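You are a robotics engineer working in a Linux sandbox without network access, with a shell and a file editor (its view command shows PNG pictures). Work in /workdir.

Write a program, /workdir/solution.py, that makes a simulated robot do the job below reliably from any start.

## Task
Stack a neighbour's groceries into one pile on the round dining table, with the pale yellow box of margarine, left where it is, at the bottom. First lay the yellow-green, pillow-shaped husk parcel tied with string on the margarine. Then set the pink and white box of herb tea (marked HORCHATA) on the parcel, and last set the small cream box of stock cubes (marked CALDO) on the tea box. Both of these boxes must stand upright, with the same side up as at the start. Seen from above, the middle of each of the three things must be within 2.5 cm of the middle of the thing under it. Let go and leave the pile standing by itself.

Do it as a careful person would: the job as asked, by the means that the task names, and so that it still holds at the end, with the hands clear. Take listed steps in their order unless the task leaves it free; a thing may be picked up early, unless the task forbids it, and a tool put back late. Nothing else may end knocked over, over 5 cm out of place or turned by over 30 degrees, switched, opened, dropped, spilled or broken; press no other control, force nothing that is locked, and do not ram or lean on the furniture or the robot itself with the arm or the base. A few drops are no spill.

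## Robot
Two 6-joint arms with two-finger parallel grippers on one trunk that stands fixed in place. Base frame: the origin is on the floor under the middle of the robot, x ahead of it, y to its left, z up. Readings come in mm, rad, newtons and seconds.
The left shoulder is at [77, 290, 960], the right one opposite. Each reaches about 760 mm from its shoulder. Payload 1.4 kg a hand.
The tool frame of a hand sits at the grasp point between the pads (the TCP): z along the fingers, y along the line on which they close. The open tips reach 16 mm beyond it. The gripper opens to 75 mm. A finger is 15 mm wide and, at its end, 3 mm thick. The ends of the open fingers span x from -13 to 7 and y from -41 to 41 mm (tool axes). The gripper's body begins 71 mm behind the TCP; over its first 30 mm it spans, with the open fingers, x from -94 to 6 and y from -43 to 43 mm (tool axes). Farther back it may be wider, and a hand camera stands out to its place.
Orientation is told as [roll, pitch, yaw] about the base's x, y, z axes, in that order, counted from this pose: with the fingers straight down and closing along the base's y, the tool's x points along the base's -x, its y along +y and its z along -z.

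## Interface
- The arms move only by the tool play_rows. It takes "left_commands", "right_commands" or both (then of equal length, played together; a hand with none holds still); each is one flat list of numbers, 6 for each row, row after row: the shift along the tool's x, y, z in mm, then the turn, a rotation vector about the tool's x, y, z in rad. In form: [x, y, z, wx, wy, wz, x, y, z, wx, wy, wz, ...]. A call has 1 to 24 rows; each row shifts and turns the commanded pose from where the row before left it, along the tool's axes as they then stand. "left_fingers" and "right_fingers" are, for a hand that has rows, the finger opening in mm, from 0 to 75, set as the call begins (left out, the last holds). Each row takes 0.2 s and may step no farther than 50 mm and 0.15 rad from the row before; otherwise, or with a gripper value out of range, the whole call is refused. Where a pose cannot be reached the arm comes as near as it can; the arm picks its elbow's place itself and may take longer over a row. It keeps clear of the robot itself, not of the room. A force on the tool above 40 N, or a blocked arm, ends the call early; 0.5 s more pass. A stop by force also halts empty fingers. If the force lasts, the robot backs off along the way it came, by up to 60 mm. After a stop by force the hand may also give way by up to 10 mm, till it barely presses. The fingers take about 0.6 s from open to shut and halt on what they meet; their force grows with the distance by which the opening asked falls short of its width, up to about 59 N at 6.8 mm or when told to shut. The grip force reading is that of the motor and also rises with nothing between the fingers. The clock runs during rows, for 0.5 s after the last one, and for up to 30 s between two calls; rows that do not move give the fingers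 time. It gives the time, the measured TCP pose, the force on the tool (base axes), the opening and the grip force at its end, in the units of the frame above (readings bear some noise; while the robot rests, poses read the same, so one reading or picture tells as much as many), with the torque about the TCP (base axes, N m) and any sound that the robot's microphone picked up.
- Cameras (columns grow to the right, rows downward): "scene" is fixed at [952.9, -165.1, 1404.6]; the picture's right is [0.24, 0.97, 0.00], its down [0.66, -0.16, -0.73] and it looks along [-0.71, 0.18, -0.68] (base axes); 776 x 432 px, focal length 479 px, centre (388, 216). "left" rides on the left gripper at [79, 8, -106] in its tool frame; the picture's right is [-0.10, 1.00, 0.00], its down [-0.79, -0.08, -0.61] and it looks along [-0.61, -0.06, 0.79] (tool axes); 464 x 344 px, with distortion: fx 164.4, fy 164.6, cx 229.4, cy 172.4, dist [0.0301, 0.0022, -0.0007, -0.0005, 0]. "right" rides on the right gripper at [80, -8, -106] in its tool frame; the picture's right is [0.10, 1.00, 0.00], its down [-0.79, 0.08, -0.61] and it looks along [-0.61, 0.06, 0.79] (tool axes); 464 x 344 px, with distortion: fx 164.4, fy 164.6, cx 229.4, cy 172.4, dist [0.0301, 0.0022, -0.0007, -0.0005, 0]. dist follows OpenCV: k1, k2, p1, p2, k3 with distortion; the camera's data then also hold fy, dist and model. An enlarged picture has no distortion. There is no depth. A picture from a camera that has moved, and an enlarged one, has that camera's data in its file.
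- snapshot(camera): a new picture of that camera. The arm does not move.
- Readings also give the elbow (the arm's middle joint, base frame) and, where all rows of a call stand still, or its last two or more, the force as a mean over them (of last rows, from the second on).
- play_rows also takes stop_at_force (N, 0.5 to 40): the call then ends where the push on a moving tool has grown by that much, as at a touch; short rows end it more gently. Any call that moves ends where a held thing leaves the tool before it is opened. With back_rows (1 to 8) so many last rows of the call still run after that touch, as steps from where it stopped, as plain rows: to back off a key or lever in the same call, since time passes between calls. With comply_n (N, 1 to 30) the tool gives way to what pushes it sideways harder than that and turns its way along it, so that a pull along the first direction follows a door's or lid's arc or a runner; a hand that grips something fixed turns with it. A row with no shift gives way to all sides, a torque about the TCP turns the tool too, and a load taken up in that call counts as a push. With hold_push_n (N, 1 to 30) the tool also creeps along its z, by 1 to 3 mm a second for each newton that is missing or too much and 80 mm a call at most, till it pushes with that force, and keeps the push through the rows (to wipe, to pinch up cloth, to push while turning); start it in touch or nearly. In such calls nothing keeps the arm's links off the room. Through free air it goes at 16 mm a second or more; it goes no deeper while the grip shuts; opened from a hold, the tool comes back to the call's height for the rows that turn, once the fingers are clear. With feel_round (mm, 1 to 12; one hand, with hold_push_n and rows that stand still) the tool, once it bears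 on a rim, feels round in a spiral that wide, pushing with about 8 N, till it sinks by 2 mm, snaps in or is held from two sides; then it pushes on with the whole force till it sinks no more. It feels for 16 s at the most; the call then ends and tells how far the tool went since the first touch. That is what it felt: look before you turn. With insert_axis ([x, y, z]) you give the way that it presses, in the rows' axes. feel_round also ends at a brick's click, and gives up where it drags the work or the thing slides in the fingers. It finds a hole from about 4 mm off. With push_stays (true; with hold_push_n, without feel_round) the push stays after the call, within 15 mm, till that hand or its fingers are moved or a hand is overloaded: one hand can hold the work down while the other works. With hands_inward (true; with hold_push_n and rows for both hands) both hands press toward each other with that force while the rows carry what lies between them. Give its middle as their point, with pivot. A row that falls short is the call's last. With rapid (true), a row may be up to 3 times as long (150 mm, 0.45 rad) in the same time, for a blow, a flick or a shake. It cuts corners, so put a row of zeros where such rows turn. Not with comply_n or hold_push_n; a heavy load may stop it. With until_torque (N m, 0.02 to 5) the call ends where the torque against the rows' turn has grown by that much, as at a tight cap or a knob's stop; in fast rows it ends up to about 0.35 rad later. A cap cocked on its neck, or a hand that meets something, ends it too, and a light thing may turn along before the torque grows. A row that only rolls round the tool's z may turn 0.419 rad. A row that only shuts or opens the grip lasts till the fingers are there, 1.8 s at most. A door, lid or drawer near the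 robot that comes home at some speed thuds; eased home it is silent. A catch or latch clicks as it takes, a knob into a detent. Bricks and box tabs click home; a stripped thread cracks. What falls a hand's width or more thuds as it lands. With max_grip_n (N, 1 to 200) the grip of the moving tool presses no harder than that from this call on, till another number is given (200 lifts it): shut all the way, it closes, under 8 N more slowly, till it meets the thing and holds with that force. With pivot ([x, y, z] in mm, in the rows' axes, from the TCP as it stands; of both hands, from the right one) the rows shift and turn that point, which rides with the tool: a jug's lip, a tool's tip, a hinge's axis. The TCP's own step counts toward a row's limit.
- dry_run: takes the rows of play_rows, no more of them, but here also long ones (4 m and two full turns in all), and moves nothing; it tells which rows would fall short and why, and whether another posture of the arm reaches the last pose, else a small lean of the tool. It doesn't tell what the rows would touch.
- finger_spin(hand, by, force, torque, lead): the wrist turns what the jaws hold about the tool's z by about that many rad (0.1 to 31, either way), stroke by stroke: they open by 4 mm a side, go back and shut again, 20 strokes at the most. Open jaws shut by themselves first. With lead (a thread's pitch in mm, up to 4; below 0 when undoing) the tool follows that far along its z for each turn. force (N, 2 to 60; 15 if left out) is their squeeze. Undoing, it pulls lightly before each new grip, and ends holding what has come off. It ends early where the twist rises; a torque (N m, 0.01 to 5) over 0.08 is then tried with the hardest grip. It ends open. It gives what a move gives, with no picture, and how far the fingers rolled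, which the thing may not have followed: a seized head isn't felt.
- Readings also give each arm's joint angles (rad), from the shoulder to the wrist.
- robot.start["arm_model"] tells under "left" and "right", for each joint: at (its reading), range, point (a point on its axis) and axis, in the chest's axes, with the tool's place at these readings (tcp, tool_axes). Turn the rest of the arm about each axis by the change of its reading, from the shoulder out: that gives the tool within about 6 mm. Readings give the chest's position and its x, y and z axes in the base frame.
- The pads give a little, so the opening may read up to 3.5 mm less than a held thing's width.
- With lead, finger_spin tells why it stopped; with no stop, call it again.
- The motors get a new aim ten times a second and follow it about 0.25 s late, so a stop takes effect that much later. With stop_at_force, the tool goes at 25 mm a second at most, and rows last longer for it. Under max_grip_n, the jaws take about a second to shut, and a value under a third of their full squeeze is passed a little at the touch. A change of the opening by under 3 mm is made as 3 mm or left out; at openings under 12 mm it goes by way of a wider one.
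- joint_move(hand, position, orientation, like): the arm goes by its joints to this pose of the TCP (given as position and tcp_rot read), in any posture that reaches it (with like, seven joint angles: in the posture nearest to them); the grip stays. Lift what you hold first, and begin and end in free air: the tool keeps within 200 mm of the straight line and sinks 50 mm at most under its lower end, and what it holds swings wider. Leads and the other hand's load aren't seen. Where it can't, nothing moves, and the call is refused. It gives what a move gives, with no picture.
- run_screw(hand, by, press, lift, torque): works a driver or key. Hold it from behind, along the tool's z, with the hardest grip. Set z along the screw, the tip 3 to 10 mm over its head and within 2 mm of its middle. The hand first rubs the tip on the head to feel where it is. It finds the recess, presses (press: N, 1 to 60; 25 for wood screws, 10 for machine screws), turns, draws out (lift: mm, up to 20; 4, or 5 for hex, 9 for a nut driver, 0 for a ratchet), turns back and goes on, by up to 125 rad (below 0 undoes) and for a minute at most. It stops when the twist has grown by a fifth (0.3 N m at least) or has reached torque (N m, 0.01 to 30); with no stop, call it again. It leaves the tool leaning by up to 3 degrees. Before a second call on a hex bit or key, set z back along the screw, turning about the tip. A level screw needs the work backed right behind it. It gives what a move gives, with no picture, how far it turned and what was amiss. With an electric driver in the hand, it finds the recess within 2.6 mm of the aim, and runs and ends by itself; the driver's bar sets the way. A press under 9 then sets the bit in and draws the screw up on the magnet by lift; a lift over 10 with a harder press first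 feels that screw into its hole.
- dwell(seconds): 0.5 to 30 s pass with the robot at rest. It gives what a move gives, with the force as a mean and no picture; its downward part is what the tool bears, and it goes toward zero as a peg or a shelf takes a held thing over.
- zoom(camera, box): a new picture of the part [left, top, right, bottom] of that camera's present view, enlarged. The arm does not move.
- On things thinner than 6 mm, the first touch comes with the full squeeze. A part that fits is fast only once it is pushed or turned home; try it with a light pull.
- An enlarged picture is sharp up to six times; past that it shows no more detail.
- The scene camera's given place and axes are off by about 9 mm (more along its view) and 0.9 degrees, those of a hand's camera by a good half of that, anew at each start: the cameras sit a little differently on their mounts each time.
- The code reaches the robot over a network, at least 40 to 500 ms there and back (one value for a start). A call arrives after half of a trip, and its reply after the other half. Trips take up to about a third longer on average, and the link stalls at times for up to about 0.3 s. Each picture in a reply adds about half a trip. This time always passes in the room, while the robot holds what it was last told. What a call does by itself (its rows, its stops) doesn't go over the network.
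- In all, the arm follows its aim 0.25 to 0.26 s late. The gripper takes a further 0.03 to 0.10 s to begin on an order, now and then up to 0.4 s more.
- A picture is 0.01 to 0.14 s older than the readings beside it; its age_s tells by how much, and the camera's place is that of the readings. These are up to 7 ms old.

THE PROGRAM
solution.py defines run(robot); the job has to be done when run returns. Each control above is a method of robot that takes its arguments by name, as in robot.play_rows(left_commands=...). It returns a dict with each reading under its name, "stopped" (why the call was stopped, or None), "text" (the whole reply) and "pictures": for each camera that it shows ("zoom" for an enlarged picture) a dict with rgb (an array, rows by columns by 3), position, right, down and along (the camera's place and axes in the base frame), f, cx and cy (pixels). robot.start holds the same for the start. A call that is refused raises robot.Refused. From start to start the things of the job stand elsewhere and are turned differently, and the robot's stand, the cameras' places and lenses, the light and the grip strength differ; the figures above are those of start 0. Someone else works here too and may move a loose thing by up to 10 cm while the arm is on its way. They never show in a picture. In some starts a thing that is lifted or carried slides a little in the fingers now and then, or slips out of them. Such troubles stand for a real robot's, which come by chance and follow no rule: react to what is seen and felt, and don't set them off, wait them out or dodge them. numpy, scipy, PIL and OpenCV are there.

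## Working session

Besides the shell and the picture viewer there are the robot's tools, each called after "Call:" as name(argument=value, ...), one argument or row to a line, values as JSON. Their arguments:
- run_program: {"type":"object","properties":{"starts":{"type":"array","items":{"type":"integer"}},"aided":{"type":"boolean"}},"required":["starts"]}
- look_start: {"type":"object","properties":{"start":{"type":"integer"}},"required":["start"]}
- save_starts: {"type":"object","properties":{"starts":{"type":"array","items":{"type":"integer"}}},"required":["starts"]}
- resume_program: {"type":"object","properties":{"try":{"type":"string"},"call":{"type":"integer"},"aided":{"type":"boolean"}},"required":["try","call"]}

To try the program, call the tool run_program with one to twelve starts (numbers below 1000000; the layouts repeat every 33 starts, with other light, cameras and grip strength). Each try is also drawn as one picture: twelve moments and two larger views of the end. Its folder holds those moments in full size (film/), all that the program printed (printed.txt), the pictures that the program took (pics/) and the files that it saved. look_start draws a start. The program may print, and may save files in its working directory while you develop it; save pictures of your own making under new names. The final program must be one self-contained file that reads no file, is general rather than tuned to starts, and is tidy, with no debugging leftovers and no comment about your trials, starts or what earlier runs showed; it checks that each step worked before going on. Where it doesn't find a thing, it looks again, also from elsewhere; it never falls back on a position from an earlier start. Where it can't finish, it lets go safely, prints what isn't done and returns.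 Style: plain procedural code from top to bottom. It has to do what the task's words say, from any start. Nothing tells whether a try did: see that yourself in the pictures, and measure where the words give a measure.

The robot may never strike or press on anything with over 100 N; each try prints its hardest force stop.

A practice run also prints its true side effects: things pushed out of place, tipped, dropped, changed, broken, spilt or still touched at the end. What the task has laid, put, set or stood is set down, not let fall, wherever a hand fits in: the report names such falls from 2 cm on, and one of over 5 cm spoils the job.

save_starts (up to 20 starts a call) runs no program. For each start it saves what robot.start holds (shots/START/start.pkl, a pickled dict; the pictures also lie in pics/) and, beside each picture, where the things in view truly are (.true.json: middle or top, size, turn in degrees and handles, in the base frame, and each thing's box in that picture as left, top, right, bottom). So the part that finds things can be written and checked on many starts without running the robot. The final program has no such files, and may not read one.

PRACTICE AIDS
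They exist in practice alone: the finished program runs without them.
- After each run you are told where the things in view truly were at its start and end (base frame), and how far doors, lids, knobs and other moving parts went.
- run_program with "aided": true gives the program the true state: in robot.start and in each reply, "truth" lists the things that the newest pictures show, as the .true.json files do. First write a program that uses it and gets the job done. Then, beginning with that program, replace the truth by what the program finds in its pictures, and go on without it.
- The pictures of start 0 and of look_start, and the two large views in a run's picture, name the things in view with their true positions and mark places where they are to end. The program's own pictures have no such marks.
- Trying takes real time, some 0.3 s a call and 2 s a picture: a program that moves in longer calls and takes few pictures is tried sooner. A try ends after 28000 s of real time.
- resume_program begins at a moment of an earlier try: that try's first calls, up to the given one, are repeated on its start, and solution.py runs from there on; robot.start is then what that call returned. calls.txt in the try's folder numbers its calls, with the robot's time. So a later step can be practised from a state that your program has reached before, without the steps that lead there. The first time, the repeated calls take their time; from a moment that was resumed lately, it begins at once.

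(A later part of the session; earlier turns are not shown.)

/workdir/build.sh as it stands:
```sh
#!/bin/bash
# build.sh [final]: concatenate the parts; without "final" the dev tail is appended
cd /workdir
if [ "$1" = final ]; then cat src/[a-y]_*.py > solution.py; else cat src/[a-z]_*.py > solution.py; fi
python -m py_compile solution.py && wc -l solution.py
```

```bash
cd /workdir; grep -v truth runs/006_start11/dev.txt | cut -c1-190
```

```text
[2] follow l d [-39.4 244.9  43.5] err [ 2.9 -0.4 -0.9] [ 0.1 -0.2 -0.1] z1009.0 F [3.4, 1.3, -0.2] w75.0 m16
[3] follow r d [-11.   59.6  45.7] err [-2.  -0.7 -4. ] [0.5 0.8 0.2] z1005.9 F [0.0, 0.1, -1.8] w75.0 m15
[3] === PICK parcel right cost0.2 tilt35 [-5.1  0.   5.8] 75.0 [515. -21. 819.] yaw48
[4] follow r d [ 330.3  186.5 -136. ] err [ 4.2 -5.8 10.1] [-0.5 -0.9 -0.9] z880.0 F [-6.9, -0.6, -1.3] w75.0 m60
[5] follow r d [ -4.2   5.8 -10.1] err [1.8 1.3 2.9] [-0.1 -0.5  0. ] z872.8 F [-3.1, 0.1, 0.8] w75.0 m62
[6] FIX r chg [-1.4 -2.  -4. ] [-0.8  3.3 -2.4] shift [-1.4 -2.  -4. ] [-0.8  3.3 -2.4] {'p': 0.87, 'm': 0.77, 'c': 0.78} 1.2s
[7]    rows right {'right_fingers': 75.0} w 75.0 F 0.2 
[8] follow r d [  8.1   8.6 -15.2] err [0.8 0.2 2.9] [-0.   0.1  0.2] z856.4 F [0.8, 0.1, 2.5] w75.0 m65
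[9] follow r d [ 18.9  19.5 -42.7] err [-4.6  2.2 -3.9] [0.6 0.6 0.7] z809.8 F [-6.6, -1.1, 0.9] w75.0 m57
[10] follow r d [ 4.6 -2.2  3.9] err [ 0.   0.6 -1.7] [-0.3 -0.1  0. ] z812.0 F [-5.1, -0.5, -0.8] w75.0 m55
[11] FIX r chg [-0.1 -0.7 -1. ] [-0.   0.   0.1] shift [-1.5 -2.7 -5. ] [-0.8  3.3 -2.3] {'p': 0.79, 'm': 0.74, 'c': 0.66} 0.4s
[12] follow r d [ 1.6  3.  -0.8] err [ 2.9 -0.6  4.2] [-0.2 -0.6  0. ] z813.9 F [-7.2, -1.4, 0.6] w75.0 m52
[13] follow r d [-2.9  0.6 -4.2] err [-0.7 -0.3 -1.3] [-0.2  0.1 -0. ] z808.4 F [-6.0, -1.2, 0.1] w75.0 m53
[14] follow r d [  6.2   5.9 -10. ] err [-0.8  0.5  0.2] [-0.   0.3  0.1] z798.6 F [-6.8, -1.1, 1.0] w75.0 m48
[15] follow r d [  6.    4.7 -10.7] err [-1.   0.2 -0.3] [ 0.3  0.1 -0.1] z787.6 F [-8.5, -2.5, 1.4] w75.0 m45
[16] follow r d [ 3.8  2.6 -5.4] err [1.8 0.3 0.9] [ 0.5 -0.4 -0. ] z783.1 F [-8.7, -1.9, 0.8] w75.0 m41
[17] FIX r chg [ 0.3  0.  -1. ] [ 0.5 -0.1 -0.1] shift [-1.3 -2.7 -6. ] [-0.3  3.2 -2.4] {'p': 0.69, 'm': 0.68} 0.4s
[18] follow r d [-1.7  2.1 -2.1] err [-0.3  0.7 -0.3] [ 0.1 -0.1 -0.2] z779.4 F [-6.6, -2.0, 0.2] w75.0 m41
[19]    rows right {'right_fingers': 0.0, 'max_grip_n': 5.0} w 54.0 F 5.8 
[20]    rows right {} w 54.0 F 5.7 
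[21] follow r d [ 0.  0. 30.] err [ -8.9  -1.5 -25.6] [-0.7  2.8 -0.1] z784.1 F [1.3, 0.3, -3.4] w54.0 m37
[22] follow r d [ 8.9  1.5 25.6] err [-1.4  0.8 -0.6] [-0.3  0.4  0. ] z809.1 F [3.9, 0.7, -3.0] w54.0 m36
[23] LOAD parcel chg [-0.6 -0.1  0.2 -0.1 -0.9  0.5] 0.57 at [ 635.5 -158.1  803.2] foot789.2 tiltnan
[23] === SET parcel right cost0.2 tilt35 [-5.1  0.   5.8] 75.0 [514.8 -20.8 819. ] yaw48
[24] follow r d [-120.5  137.2   55.8] err [ 0.2 -1.9  2.8] [-0.4 -0.5  0.6] z867.4 F [7.7, 3.6, -0.7] w54.0 m90
[25] LOAD parcel chg [-0.2  0.1  0.3  0.3 -0.4 -0. ] 0.59 at [516.  -23.3 861.2] foot847.2 tilt0.4
[25] FIX r chg [ 1.1 -1.7 -1.6] [-1.3 -0.3  0.4] shift [-0.1 -4.4 -7.6] [-1.6  2.8 -2.1] {'m': 0.87, 't': 0.8, 'c': 0.8} 1.1s
[26] follow r d [ -1.8   3.8 -20.5] err [ 2.9  1.4 16.2] [ 0.  -1.9 -0.1] z860.9 F [0.8, 0.3, 1.3] w54.0 m94
[27] LOAD parcel chg [ 0.1 -0.  -0.1 -0.2  0.1 -0.1] 0.60 at [518.9 -20.4 854.7] foot840.7 tilt0.6
[27] FIX r chg [ 0.4 -0.4  0.8] [ 0.  -0.1 -0. ] shift [ 0.3 -4.8 -6.8] [-1.6  2.8 -2.1] {'m': 0.87, 't': 0.73, 'c': 0.78} 0.3s
[28] follow r d [ -3.9  -0.4 -26.4] err [-0.3  2.   0.2] [-0.1  0.1 -0.1] z834.8 F [-1.4, -1.0, 1.0] w54.0 m97
[29] LOAD parcel chg [-1.3 -0.2 -0.4  0.5 -2.6  0.4] 0.54 at [516.  -19.7 829.8] foot815.8 tilt1.5
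[29] FIX r chg [0.1 0.  0.5] [-0.2  0.1  0. ] shift [ 0.4 -4.8 -6.3] [-1.9  2.8 -2.1] {'m': 0.84, 't': 0.73, 'c': 0.79} 0.4s
[30] follow r d [-0.6 -1.6 -7. ] err [-1.8  2.4 -0.2] [ 0.8 -0.  -0.2] z827.5 F [-0.5, -0.4, 0.2] w54.0 m93
[31] follow r d [ 1.8 -2.4 -3.3] err [0.7 1.2 2.3] [ 0.2 -0.   0.1] z826.5 F [-8.4, -4.4, 0.4] w54.0 m90
[32] follow r d [-0.7 -1.2 -2.3] err [0.7 1.4 2.3] [ 0.1 -0.1  0.2] z826.5 F [-2.1, -0.5, 0.3] w54.0 m90
[33] follow r d [-0.7 -1.4 -2.3] err [1.  0.9 1.6] [ 0.2 -0.1  0.1] z825.8 F [-2.4, -1.1, 2.7] w54.0 m90
[34] follow r d [-1.  -0.9 -1.6] err [0.9 1.4 0.7] [ 0.2 -0.1  0.2] z824.9 F [0.1, 0.6, 0.6] w54.0 m91
[36]    rows right {'right_fingers': 75.0} w 75.0 F 0.0 
[37] follow r d [-31.4 -35.3  76.7] err [  1.7  -0.2 -12.3] [-0.9  0.5 -0.3] z889.1 F [3.8, 3.5, -0.9] w75.0 m108
[38] follow r d [-1.7  0.2 12.3] err [-1.6 -0.3 -0.2] [-0.1  0.3  0.1] z901.2 F [4.6, 3.2, -1.9] w75.0 m108
[39] FIX r chg [-1.   2.6  0.7] [0.  0.1 0.1] shift [-0.6 -2.1 -5.6] [-1.8  2.9 -2. ] {'m': 0.76, 't': 0.87, 'c': 0.77, 'p': 0.72} 0.4s
[39] things {'m': array([515.4, -21.5, 782.5]), 't': array([321.6, 122.7, 795. ]), 'c': array([458.9,  55.6, 785. ]), 'p': array([515.7, -20.4, 819. ])}
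[40] follow r d [-219.3 -334.8  108.7] err [ 3.8 -2.5  1.7] [ 0.  -0.6  1.1] z1011.6 F [2.6, 0.1, 2.5] w75.0 m16
[40] === PICK tea right cost0.1 tilt25 [ 4.3 -0.  17.6] 75.0 [515.7 -20.4 868. ] yaw-132
[42] follow r d [ 94.4 482.3 -99.3] err [ 3.6 -2.7  7.6] [ 0.3 -0.5 -1.2] z919.9 F [-4.1, -6.0, -1.0] w75.0 m20
[43] follow r d [-3.6  2.7 -7.6] err [-1.2  1.  -0.6] [-0.2  0.6  0.1] z911.7 F [-3.7, -6.3, -2.0] w75.0 m19
[44] FIX r chg [ 0.6 -5.8 -1.7] [-2.4 -2.5 -0.3] shift [-0.1 -8.  -7.2] [-4.1  0.4 -2.3] {'t': 0.86, 'c': 0.95} 0.7s
[45]    rows right {'right_fingers': 75.0} w 75.0 F 0.0 
[46] follow r d [ -5.2  10.1 -15.9] err [ 2.1 -0.1 -0.6] [-0.2 -0.3 -0. ] z893.6 F [1.9, 0.6, 2.5] w75.0 m23
[47] follow r d [-14.4  12.5 -37. ] err [ 1.   0.4 -3.1] [ 0.1 -0.1  0.3] z853.5 F [-0.2, -1.0, -1.0] w75.0 m36
[48] FIX r chg [ 0.5 -1.4 -0.7] [-0.3 -0.   0.2] shift [ 0.4 -9.3 -7.9] [-4.4  0.4 -2.1] {'t': 0.88} 0.3s
[49] follow r d [-4.5  2.8 -0.1] err [-4.2 -0.8 -5.8] [-0.6  0.5  0.1] z846.3 F [-0.2, -2.5, -1.1] w75.0 m39
[50] follow r d [4.2 0.8 5.8] err [-2.3 -0.7 -2.8] [-0.3  0.4  0. ] z849.3 F [0.0, 0.6, -2.0] w75.0 m39
[51] follow r d [2.3 0.7 2.8] err [0.  0.9 1.6] [0.1 0.  0. ] z853.7 F [-1.1, 0.0, -2.2] w75.0 m37
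[52] follow r d [ -5.1   4.2 -16.9] err [3.7 1.  7.6] [ 0.8 -0.5  0.1] z844.4 F [3.5, 2.7, 0.3] w75.0 m41
[53] follow r d [ -8.6   4.  -22.7] err [-0.2  2.8  7.8] [ 1.1 -0.6 -0.2] z829.5 F [-0.6, -0.2, 2.0] w75.0 m47
[54] follow r d [ -1.9  -0.7 -14.2] err [-0.9 -0.9 -0.9] [ 0.   0.3 -0.1] z814.4 F [-2.9, -3.8, 0.7] w75.0 m47
[55] FIX r chg [ 1.1 -0.8  0.2] [-0.  -0.1 -0.2] shift [  1.5 -10.1  -7.7] [-4.4  0.3 -2.3] {'t': 0.88} 0.4s
[56] follow r d [-3.   3.1 -1.6] err [-3.2 -0.5 -0.9] [-0.3  0.6  0.1] z811.7 F [-4.2, -5.4, -0.6] w75.0 m46
[57] follow r d [3.2 0.5 0.9] err [-1.   0.6 -1.8] [-0.1 -0.1  0.2] z810.8 F [-3.2, -4.3, -0.4] w75.0 m47
[58] follow r d [ 1.  -0.6  1.8] err [ 1.9  0.9 -1. ] [ 0.1 -0.4 -0. ] z811.6 F [-1.6, -0.1, 0.3] w75.0 m46
[59] follow r d [-1.9 -0.9  1. ] err [-1.1 -1.2 -2.8] [-0.3  0.1 -0. ] z809.8 F [0.2, 0.3, 0.3] w75.0 m47
[60]    rows right {'right_fingers': 0.0, 'max_grip_n': 9.0} w 58.7 F 7.8 
[61]    rows right {} w 58.7 F 7.5 
[62] follow r d [ 0.  0. 30.] err [ -1.4  -2.5 -12.3] [-1.   0.8 -0.1] z829.4 F [-0.1, 0.4, -1.5] w58.7 m39
[63] follow r d [ 1.4  2.5 12.3] err [ 0.  -0.5 -1.3] [-0.  0.  0.] z840.4 F [2.0, 2.6, -2.6] w58.7 m39
[64] LOAD tea chg [-1.3 -0.   0.5 -0.2 -0.   0. ] 0.86 at [320.5 121.1 823.4] foot788.4 tiltnan
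[64] === SET tea right cost0.1 tilt25 [ 4.3 -0.  17.6] 75.0 [515.7 -20.4 868. ] yaw-142
[66] follow r d [ 186.6 -141.2   84.6] err [-4.9  2.6 12.9] [ 1.  -0.7  0.9] z937.5 F [-3.7, -2.1, -0.7] w58.7 m29
[67] follow r d [  4.9  -2.6 -12.9] err [ 0.3  0.6 -0.1] [ 0.1  0.  -0.2] z924.5 F [-7.7, -4.2, -2.6] w58.7 m28
[68] LOAD tea chg [-0.6  0.2  0.6 -0.4 -0.3  0. ] 0.74 at [516.8 -19.9 907.5] foot872.5 tilt0.5
[68] FIX r chg [-0.7  8.7  1.9] [2.8 2.9 0.6] shift [ 0.7 -1.5 -5.8] [-1.7  3.2 -1.5] {'m': 0.78, 'c': 0.74, 'p': 0.82} 0.9s
[69] follow r d [ -0.7  -9.1 -21.4] err [ 0.5 -1.6 -9.6] [-0.3  1.3 -0.8] z895.3 F [6.7, 2.4, 0.2] w58.7 m43
[70] LOAD tea chg [ 0.1 -0.  -0.1  0.  -0.  -0. ] 0.76 at [516.1 -23.2 877.8] foot842.8 tilt0.6
[70] FIX r chg [ 0.4 -1.6  0. ] [-0.3 -0.3 -0.3] shift [ 1.1 -3.1 -5.8] [-2.   2.9 -1.9] {'m': 0.7, 'c': 0.74} 0.2s
[71] follow r d [-1.4  4.1  0. ] err [ 0.3  0.2 -1.3] [-0.2 -0.1 -0.2] z893.6 F [-4.0, -2.5, -2.6] w58.7 m48
[72] LOAD tea chg [-0.1 -0.   0.   0.1 -0.   0. ] 0.77 at [515.8 -21.7 876.1] foot841.1 tiltnan
[72] FIX r chg [0.8 0.2 0.4] [ 0.1 -0.2 -0.2] shift [ 1.9 -2.9 -5.3] [-1.9  2.7 -2. ] {'m': 0.75, 'c': 0.75} 0.3s
[73] follow r d [-1.1  0.8 -4.5] err [0.3 0.9 3.5] [-0.2 -0.5  0.1] z892.4 F [6.4, 4.6, -0.1] w58.7 m49
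[74] follow r d [-0.3 -0.9 -7. ] err [-0.9  0.   1.6] [ 0.1 -0.   0.2] z887.0 F [2.7, 1.5, 0.2] w58.7 m51
[75] follow r d [ 0.9 -0.  -1.6] err [-0.7  0.1  1.5] [ 0.1 -0.   0.2] z886.9 F [0.6, 0.5, -1.3] w58.7 m51
[76] follow r d [ 0.7 -0.1 -1.5] err [-0.1  0.6  2.9] [ 0.  -0.2  0.2] z888.3 F [-4.7, -2.8, -2.3] w58.7 m50
[77] follow r d [ 0.1 -0.6 -2.9] err [0.8 0.7 3. ] [ 0.3 -0.4  0.2] z888.4 F [-0.5, -0.6, -0.1] w58.7 m51
[79]    rows right {'right_fingers': 75.0} w 74.8 F 0.1 
[80] follow r d [-29.9 -23.9  81.7] err [ -0.2   0.5 -11.6] [-0.7  0.9 -0.3] z958.9 F [-0.6, 0.4, -2.3] w74.8 m49
[81] follow r d [ 0.2 -0.5 11.6] err [-0.1  0.2  0.7] [-0.1  0.   0.1] z971.2 F [0.3, 0.4, -2.1] w74.8 m47
[82] FIX r chg [-2.2  0.9 -0.6] [ 0.4 -0.3  0.1] shift [-0.3 -2.  -6. ] [-1.4  2.5 -1.9] {'m': 0.73, 'c': 0.73, 't': 0.81} 0.3s
[82] things {'m': array([515.4, -20.9, 782.5]), 'c': array([459.,  56., 785.]), 'p': array([515.4, -20.6, 819. ]), 't': array([513.8, -22. , 868. ])}
[83] follow r d [-221.4 -345.8   39.4] err [ 2.3 -1.9  0.2] [ 0.8 -1.   0.7] z1010.1 F [3.6, -0.5, 2.0] w74.8 m16
[83] === PICK cubes left cost0.7 tilt40 [-5.4  0.   8.3] 50.0 [513.8 -22.  928. ] yaw-12
[84] follow l d [ 144.2 -282.9 -131.4] err [-0.2  0.6  5.5] [-0.3 -0.3  0.3] z883.1 F [-0.7, 0.1, -0.3] w75.0 m130
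[85] FIX l chg [ 0.3 -0.1 -4.6] [ 1.2 -2.3 -2.5] shift [ 0.3 -0.1 -4.6] [ 1.2 -2.3 -2.5] {'m': 0.78, 'c': 0.81, 'p': 0.58, 't': 0.86} 0.6s
[86]    rows left {'left_fingers': 50.0} w 50.0 F 0.1 
[87] follow l d [  8.7  -9.4 -16.1] err [-5.5  2.2 -4.5] [ 0.7  0.5 -0.3] z857.8 F [-3.4, 2.5, 0.8] w50.0 m134
[88] follow l d [ 21.6 -18.1 -22.5] err [ 0.9 -1.  -0.2] [-0.2  0.2 -0.2] z835.1 F [-3.8, 2.6, 0.7] w50.0 m145
[89] FIX l chg [0.2 0.9 2.6] [ 0.4  0.5 -0.1] shift [ 0.5  0.8 -2.1] [ 1.7 -1.8 -2.6] {'m': 0.74, 'c': 0.8, 'p': 0.75, 't': 0.9} 0.4s
[90] follow l d [ 0.8 -3.3 -4.7] err [ 3.4 -2.4  5.6] [-0.3 -0.6 -0.1] z837.1 F [-0.9, 0.0, 1.6] w50.0 m145
[91] follow l d [-3.4  2.4 -5.6] err [ 1.2 -1.7  0.7] [-0.2 -0.2  0.1] z832.2 F [0.6, 0.9, 1.7] w50.0 m143
[92] follow l d [-1.2  1.7 -0.7] err [-0.2  0.2 -0.7] [-0.1  0.2  0.1] z830.8 F [-0.5, 0.4, 1.4] w50.0 m143
[93] follow l d [  9.2  -9.1 -14.4] err [-4.2  2.7 -2.1] [ 0.3  0.9 -0.2] z814.3 F [-2.1, 1.2, 1.5] w50.0 m147
[94] follow l d [ 13.4 -11.8 -13.4] err [-0.  -0.2 -0.6] [ 0.3 -0.  -0. ] z800.3 F [-1.9, 1.8, 1.1] w50.0 m155
[95] follow l d [ 3.2 -3.  -4.7] err [-0.2  0.9  0.6] [ 0.3 -0.  -0. ] z796.2 F [-3.8, 2.5, 1.5] w50.0 m157
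[96] FIX l chg [-0.1  1.   1.1] [-0.   0.   0.1] shift [ 0.4  1.8 -1. ] [ 1.6 -1.8 -2.5] {'c': 0.39, 't': 0.84} 0.3s
[96] PRINT the cubes is not where it was
[97]    rows left {'left_fingers': 75.0} w 75.0 F 0.1 
[98] follow l d [-0.  0. 50.] err [ -2.1   0.5 -11.3] [0.4 0.6 0.2] z838.0 F [-0.2, 0.4, -1.7] w75.0 m164
[99] follow l d [ 2.1 -0.5 11.3] err [ 0.3 -0.2 -0.2] [-0.2  0.1  0.1] z849.1 F [-0.9, 0.6, -2.5] w75.0 m166
[100] follow l d [-195.   332.5  160.8] err [-0.9 -3.3  0.6] [-0.7 -0.3 -0.5] z1010.5 F [-1.0, -1.2, -3.0] w75.0 m15
[101] === PICK cubes left cost0.7 tilt40 [-5.4  0.   8.3] 50.0 [513. -22. 928.] yaw-12
[102] follow l d [ 146.6 -279.9 -132.9] err [8.  5.4 6.2] [ 0.3 -1.   1.1] z883.8 F [-0.3, 1.0, 2.1] w75.0 m132
[103] follow l d [-8.  -5.4 -6.2] err [-1.   0.4 -0.9] [-0.1  0.2 -0.3] z876.7 F [0.2, 0.1, 1.5] w75.0 m129
[104] FIX l chg [ 0.8 -0.2 -3.5] [ 1.5 -2.2 -2.8] shift [ 0.8 -0.2 -3.5] [ 1.5 -2.2 -2.8] {'m': 0.76, 'c': 0.82, 'p': 0.28, 't': 0.85} 0.7s
[105]    rows left {'left_fingers': 50.0} w 50.0 F 0.0 
[106] follow l d [  9.4  -9.1 -10.7] err [-6.   2.4 -3.1] [ 0.5  0.6 -0.6] z859.2 F [-3.4, 1.9, 0.4] w50.0 m133
[107] follow l d [ 21.9 -18.3 -23.9] err [ 0.5 -0.7  0.8] [-0.2  0.   0.4] z836.1 F [-3.5, 2.9, 1.0] w50.0 m143
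[108] FIX l chg [-0.1  1.5  2.4] [ 0.6  0.8 -0. ] shift [ 0.7  1.3 -1.1] [ 2.  -1.4 -2.9] {'m': 0.75, 'c': 0.82, 'p': 0.75, 't': 0.9} 0.3s
[109] follow l d [ 1.6 -4.1 -5.9] err [ 1.5 -2.1  2.4] [ 0.1  0.1 -0. ] z833.9 F [2.1, 0.9, 0.2] w50.0 m143
[110] follow l d [-1.5  2.1 -2.4] err [ 3.1 -2.   2.4] [-0.3 -0.6  0.1] z833.9 F [1.1, -0.5, 0.9] w50.0 m142
[111] follow l d [-3.1  2.  -2.4] err [ 0.1 -0.1 -0.8] [-0.1 -0.1  0.1] z830.7 F [-0.4, -0.3, 2.0] w50.0 m140
[112] follow l d [  8.8  -8.8 -14.3] err [-4.7  3.6 -2.2] [ 0.4  0.7 -0. ] z814.2 F [-2.9, 1.5, 1.6] w50.0 m144
[113] follow l d [ 13.9 -12.8 -13.2] err [ 0.4 -0.5  1.1] [-0.1 -0.2 -0.1] z802.1 F [-1.8, 1.6, 1.5] w50.0 m153
[114] follow l d [ 2.8 -2.7 -6.5] err [ 0.5 -0.  -1.7] [-0.  -0.1 -0.1] z793.9 F [-3.9, 2.0, 1.2] w50.0 m155
[115] FIX l chg [-0.3  0.4 -0.4] [-0.6 -0.8  0.1] shift [ 0.3  1.7 -1.5] [ 1.5 -2.2 -2.8] {'c': 0.44} 0.4s
[115] PRINT the cubes is not where it was
[116]    rows left {'left_fingers': 75.0} w 75.0 F 0.1 
[117] follow l d [ 0.  0. 50.] err [-1.   0.4 -9.8] [ 0.5  0.9 -0. ] z836.4 F [-0.1, 1.3, -3.3] w75.0 m165
[118] follow l d [ 1.  -0.4  9.8] err [-0.1 -0.2  0.5] [ 0.1  0.1 -0.1] z846.7 F [1.1, 0.4, -2.0] w75.0 m165
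[119] follow l d [-195.3  333.7  163.2] err [-1.6 -3.3 -3. ] [-1.  -0.5 -0.4] z1006.9 F [-1.5, -0.8, -1.7] w75.0 m17
[120] === PICK cubes left cost0.7 tilt40 [-5.4  0.   8.3] 50.0 [513. -22. 928.] yaw-12
[121] follow l d [ 147.3 -279.9 -129.3] err [5.6 5.8 8.1] [ 0.3 -0.8  1.3] z885.7 F [-1.1, 0.3, 2.3] w75.0 m132
[122] follow l d [-5.6 -5.8 -8.1] err [-0.1  1.  -2.2] [0.3 0.1 0.1] z875.4 F [-0.1, 1.4, 1.3] w75.0 m129
[123] FIX l chg [ 0.8  0.1 -3.2] [ 1.6 -2.1 -2.8] shift [ 0.8  0.1 -3.2] [ 1.6 -2.1 -2.8] {'m': 0.73, 'c': 0.83, 'p': 0.29, 't': 0.87} 0.7s
[124]    rows left {'left_fingers': 50.0} w 50.0 F 0.1 
[125] follow l d [  8.2  -9.  -10.3] err [-3.5  2.3 -2.8] [ 0.5  0.3 -0.5] z859.5 F [-3.6, 0.9, -0.1] w50.0 m133
[126] follow l d [ 19.5 -18.3 -24.2] err [-1.3 -1.   1.2] [-0.   0.3  0. ] z836.5 F [-2.9, 2.0, 1.5] w50.0 m143
[127] FIX l chg [0.1 0.9 2.3] [ 0.5  0.8 -0.2] shift [ 0.9  1.  -0.9] [ 2.1 -1.2 -3. ] {'m': 0.81, 'c': 0.85, 'p': 0.86, 't': 0.91} 0.3s
[128] follow l d [ 3.1 -3.3 -5.9] err [ 4.  -3.3  5. ] [-0.5 -0.5 -0.2] z836.5 F [-1.6, 1.3, 1.3] w50.0 m143
[129] follow l d [-4.   3.3 -5. ] err [ 1.1 -1.1  0.5] [-0.4 -0.3  0.1] z832.0 F [-0.3, 1.2, 1.7] w50.0 m140
[130] follow l d [  7.8  -7.8 -15.5] err [-4.7  4.2 -4.9] [0.4 0.6 0.1] z811.6 F [-3.2, 2.0, 1.0] w50.0 m143
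[131] follow l d [ 13.9 -13.4 -10.6] err [ 2.3 -1.6  2.8] [ 0.1 -0.5  0.2] z803.8 F [-4.4, 3.2, 1.1] w50.0 m154
[132] follow l d [ 0.8 -1.6 -8.1] err [-1.8  1.  -0.7] [0.2 0.3 0. ] z795.0 F [-2.9, 1.1, 1.3] w50.0 m155
[133] FIX l chg [-0.1  0.6 -0.5] [-1.  -1.   0.4] shift [ 0.8  1.6 -1.4] [ 1.1 -2.2 -2.6] {'c': 0.48, 't': 0.74} 0.4s
[133] PRINT the cubes is not where it was
[134]    rows left {'left_fingers': 75.0} w 75.0 F 0.0 
[135] follow l d [ 0.  0. 60.] err [ -0.6   0.2 -10.5] [0.3 0.7 0. ] z845.5 F [0.0, 1.1, -2.0] w75.0 m165
[136] follow l d [ 0.6 -0.2 10.5] err [ 1.1 -0.8  1.7] [-0.1 -0.3  0.1] z857.7 F [1.3, -0.5, -1.6] w75.0 m166
[137] follow l d [-192.6  332.5  152.2] err [ 0.  -0.5 -1. ] [-0.7  0.1 -0.3] z1008.9 F [-0.2, -0.4, -1.3] w75.0 m15
```

```bash
cd /workdir; for s in 1 2 5 8 9 11 13; do echo == $s; grep -B3 PRINT runs/006_start$s/dev.txt | grep -v -e truth -e '^--' | cut -c1-190; done
```

```text
== 1
[107] follow r d [-24.7 -21.2  83.7] err [ 0.2  0.5 -1.6] [ 0.2 -0.5 -0.3] z1018.7 F [0.3, 1.1, -2.3] w55.1 m56
[108] FIX r chg [ 0.5  0.6 -0.3] [-0.   0.1 -0.2] shift [ 0.1  2.  -2.3] [-2.1 -0.6  0. ] {'m': 0.63, 't': 0.76, 'c': 0.51} 0.4s
[108] PRINT the cubes is not where it was
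[112] follow r d [141.7 286.   25.3] err [-0.6 -3.4 -0.6] [-0.4  0.1 -1.3] z1036.7 F [-3.5, -2.7, -3.1] w75.1 m60
[113] FIX r chg [ 0.9 -1.1 -1.9] [-1.7 -0.5 -0.3] shift [ 0.9 -1.1 -1.9] [-1.7 -0.5 -0.3] {'m': 0.57, 't': 0.67, 'c': 0.44} 0.8s
[113] PRINT the cubes is not where it was
[118] follow r d [145.2 286.   28.3] err [-3.  -3.4  3.7] [-0.2 -0.1 -1. ] z1041.0 F [-1.9, -1.5, -1.3] w75.1 m58
[119] FIX r chg [ 1.  -0.9 -2.1] [-1.7 -0.5 -0.4] shift [ 1.  -0.9 -2.1] [-1.7 -0.5 -0.4] {'m': 0.53, 't': 0.67, 'c': 0.45} 0.9s
[119] PRINT the cubes is not where it was
== 2
[8] follow r d [ 17.   18.7 -40.6] err [-2.2  2.7 -0.6] [0.6 0.2 0.6] z813.2 F [-5.2, -0.3, 0.1] w74.9 m100
[9] FIX r chg [-0.2 -1.1  1.2] [-0.4  0.3 -0. ] shift [-2.3 -2.   7.1] [-0.7 -1.1 -1.4] {'p': -0.04, 'm': 0.56, 't': 0.53, 'c': 0.63} 0.5s
[9] PRINT the parcel is not where it was
[49] follow r d [-56.9  11.   68.9] err [ 2.5  1.7 -3.2] [-0.1 -0.1  0.1] z896.9 F [5.3, 2.3, -1.0] w74.9 m80
[50] FIX r chg [0.6 1.5 0.9] [-0.1 -0.  -0.1] shift [-0.8  1.8  5.5] [ 0.8 -1.8 -1.2] {'m': 0.83, 'c': 0.8, 'p': 0.51} 0.3s
[50] PRINT the parcel is not where it was
[54] follow r d [271.  312.5 -93.6] err [-3.2 -1.   6.1] [0.7 0.1 0.4] z926.6 F [-4.8, -4.7, -1.6] w74.9 m46
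[55] FIX r chg [1.9 3.5 5. ] [ 0.3 -1.4 -1.1] shift [1.9 3.5 5. ] [ 0.3 -1.4 -1.1] {'m': 0.87, 'c': 0.83, 'p': 0.52} 1.1s
[55] PRINT the parcel is not where it was
[97] follow l d [-59.   35.   58.4] err [-0.5  1.8 -9.3] [ 0.6  0.4 -0.7] z929.6 F [-7.5, 7.4, -2.4] w74.6 m50
[98] FIX l chg [-0.9  2.7  1.1] [0.2 0.2 0.8] shift [-16.7   3.9  12.8] [-8.2 -2.   3.4] {'m': 0.12, 'c': 0.24, 'p': -0.13, 't': 0.23} 0.3s
[98] PRINT the tea is not where it was
== 5
[8] follow r d [ 16.4  15.8 -48.8] err [-1.3  1.6  0.1] [0.5 0.2 0.6] z814.7 F [-7.1, 0.1, 0.6] w74.9 m38
[9] FIX r chg [-1.8 -1.9  0.2] [-0.  -0.3 -0. ] shift [-1.  -3.5  4.5] [-1.1 -2.3 -0.2] {'p': 0.01, 'm': 0.71, 'c': 0.62} 0.4s
[9] PRINT the parcel is not where it was
== 8
[8] follow r d [ 14.5  15.5 -48.9] err [-0.8  1.  -0.6] [0.2 0.1 0.8] z814.0 F [-3.7, -0.2, 0.7] w75.0 m104
[9] FIX r chg [-0.  -3.3  1.5] [-0.2 -0.4  0.3] shift [-0.1 -5.   4. ] [ 1.  -0.5 -3.3] {'p': -0.03, 'm': 0.7, 'c': 0.65} 0.8s
[9] PRINT the parcel is not where it was
[122] follow r d [-40.4 -20.3  77.8] err [ 0.7  0.8 -2.8] [-0.  -0.1  0.1] z1016.3 F [-0.4, -0.7, -1.8] w55.2 m80
[123] FIX r chg [0.8 1.  0.4] [0.2 0.  0.1] shift [0.4 3.3 1.9] [ 2.5 -0.7 -2.9] {'t': 0.68, 'c': 0.48} 0.3s
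[123] PRINT the cubes is not where it was
[127] follow r d [177.2 277.2  26. ] err [-4.1 -2.3  3.2] [ 0.3  0.2 -0.2] z1040.5 F [-1.2, -1.4, -1.3] w75.0 m54
[128] FIX r chg [1.  4.8 0.2] [ 2.1 -0.7 -3.6] shift [1.  4.8 0.2] [ 2.1 -0.7 -3.6] {'m': 0.63, 't': 0.69, 'c': 0.34} 0.8s
[128] PRINT the cubes is not where it was
[132] follow r d [172.9 272.6  28.9] err [-5.1 -2.6  1.8] [0.6 0.1 0.1] z1039.1 F [0.7, -0.3, 1.7] w75.0 m57
[133] FIX r chg [1.1 4.2 0.5] [ 2.2 -0.7 -3.7] shift [1.1 4.2 0.5] [ 2.2 -0.7 -3.7] {'m': 0.52, 't': 0.69, 'c': 0.35} 1.1s
[133] PRINT the cubes is not where it was
== 9
[68] follow l d [ 17.5 -16.5 -32. ] err [-2.5  1.4 -1.9] [-0.1  0.5 -0.1] z833.9 F [-2.8, 1.5, 0.5] w50.6 m118
[69] FIX l chg [0.1 0.3 0.4] [ 0.1  0.3 -0. ] shift [ 4.1  4.6 -2.6] [ 2.3  0.5 -2.7] {'m': 0.71, 'c': -0.11, 'p': 0.33, 't': 0.71} 0.4s
[69] PRINT the cubes is not where it was
== 11
[95] follow l d [ 3.2 -3.  -4.7] err [-0.2  0.9  0.6] [ 0.3 -0.  -0. ] z796.2 F [-3.8, 2.5, 1.5] w50.0 m157
[96] FIX l chg [-0.1  1.   1.1] [-0.   0.   0.1] shift [ 0.4  1.8 -1. ] [ 1.6 -1.8 -2.5] {'c': 0.39, 't': 0.84} 0.3s
[96] PRINT the cubes is not where it was
[114] follow l d [ 2.8 -2.7 -6.5] err [ 0.5 -0.  -1.7] [-0.  -0.1 -0.1] z793.9 F [-3.9, 2.0, 1.2] w50.0 m155
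[115] FIX l chg [-0.3  0.4 -0.4] [-0.6 -0.8  0.1] shift [ 0.3  1.7 -1.5] [ 1.5 -2.2 -2.8] {'c': 0.44} 0.4s
[115] PRINT the cubes is not where it was
[132] follow l d [ 0.8 -1.6 -8.1] err [-1.8  1.  -0.7] [0.2 0.3 0. ] z795.0 F [-2.9, 1.1, 1.3] w50.0 m155
[133] FIX l chg [-0.1  0.6 -0.5] [-1.  -1.   0.4] shift [ 0.8  1.6 -1.4] [ 1.1 -2.2 -2.6] {'c': 0.48, 't': 0.74} 0.4s
[133] PRINT the cubes is not where it was
== 13
[9] follow r d [ 19.4  15.2 -43. ] err [1.  2.1 2.4] [ 0.1 -0.5  1. ] z817.0 F [-5.2, -1.2, 0.7] w74.9 m95
[10] FIX r chg [-0.1 -1.6  0.2] [-0.5 -0.   0.2] shift [-2.  -2.2 -6.1] [-2.2  5.8 -5.1] {'p': 0.01, 'm': 0.54, 'c': 0.66} 0.4s
[10] PRINT the parcel is not where it was
```

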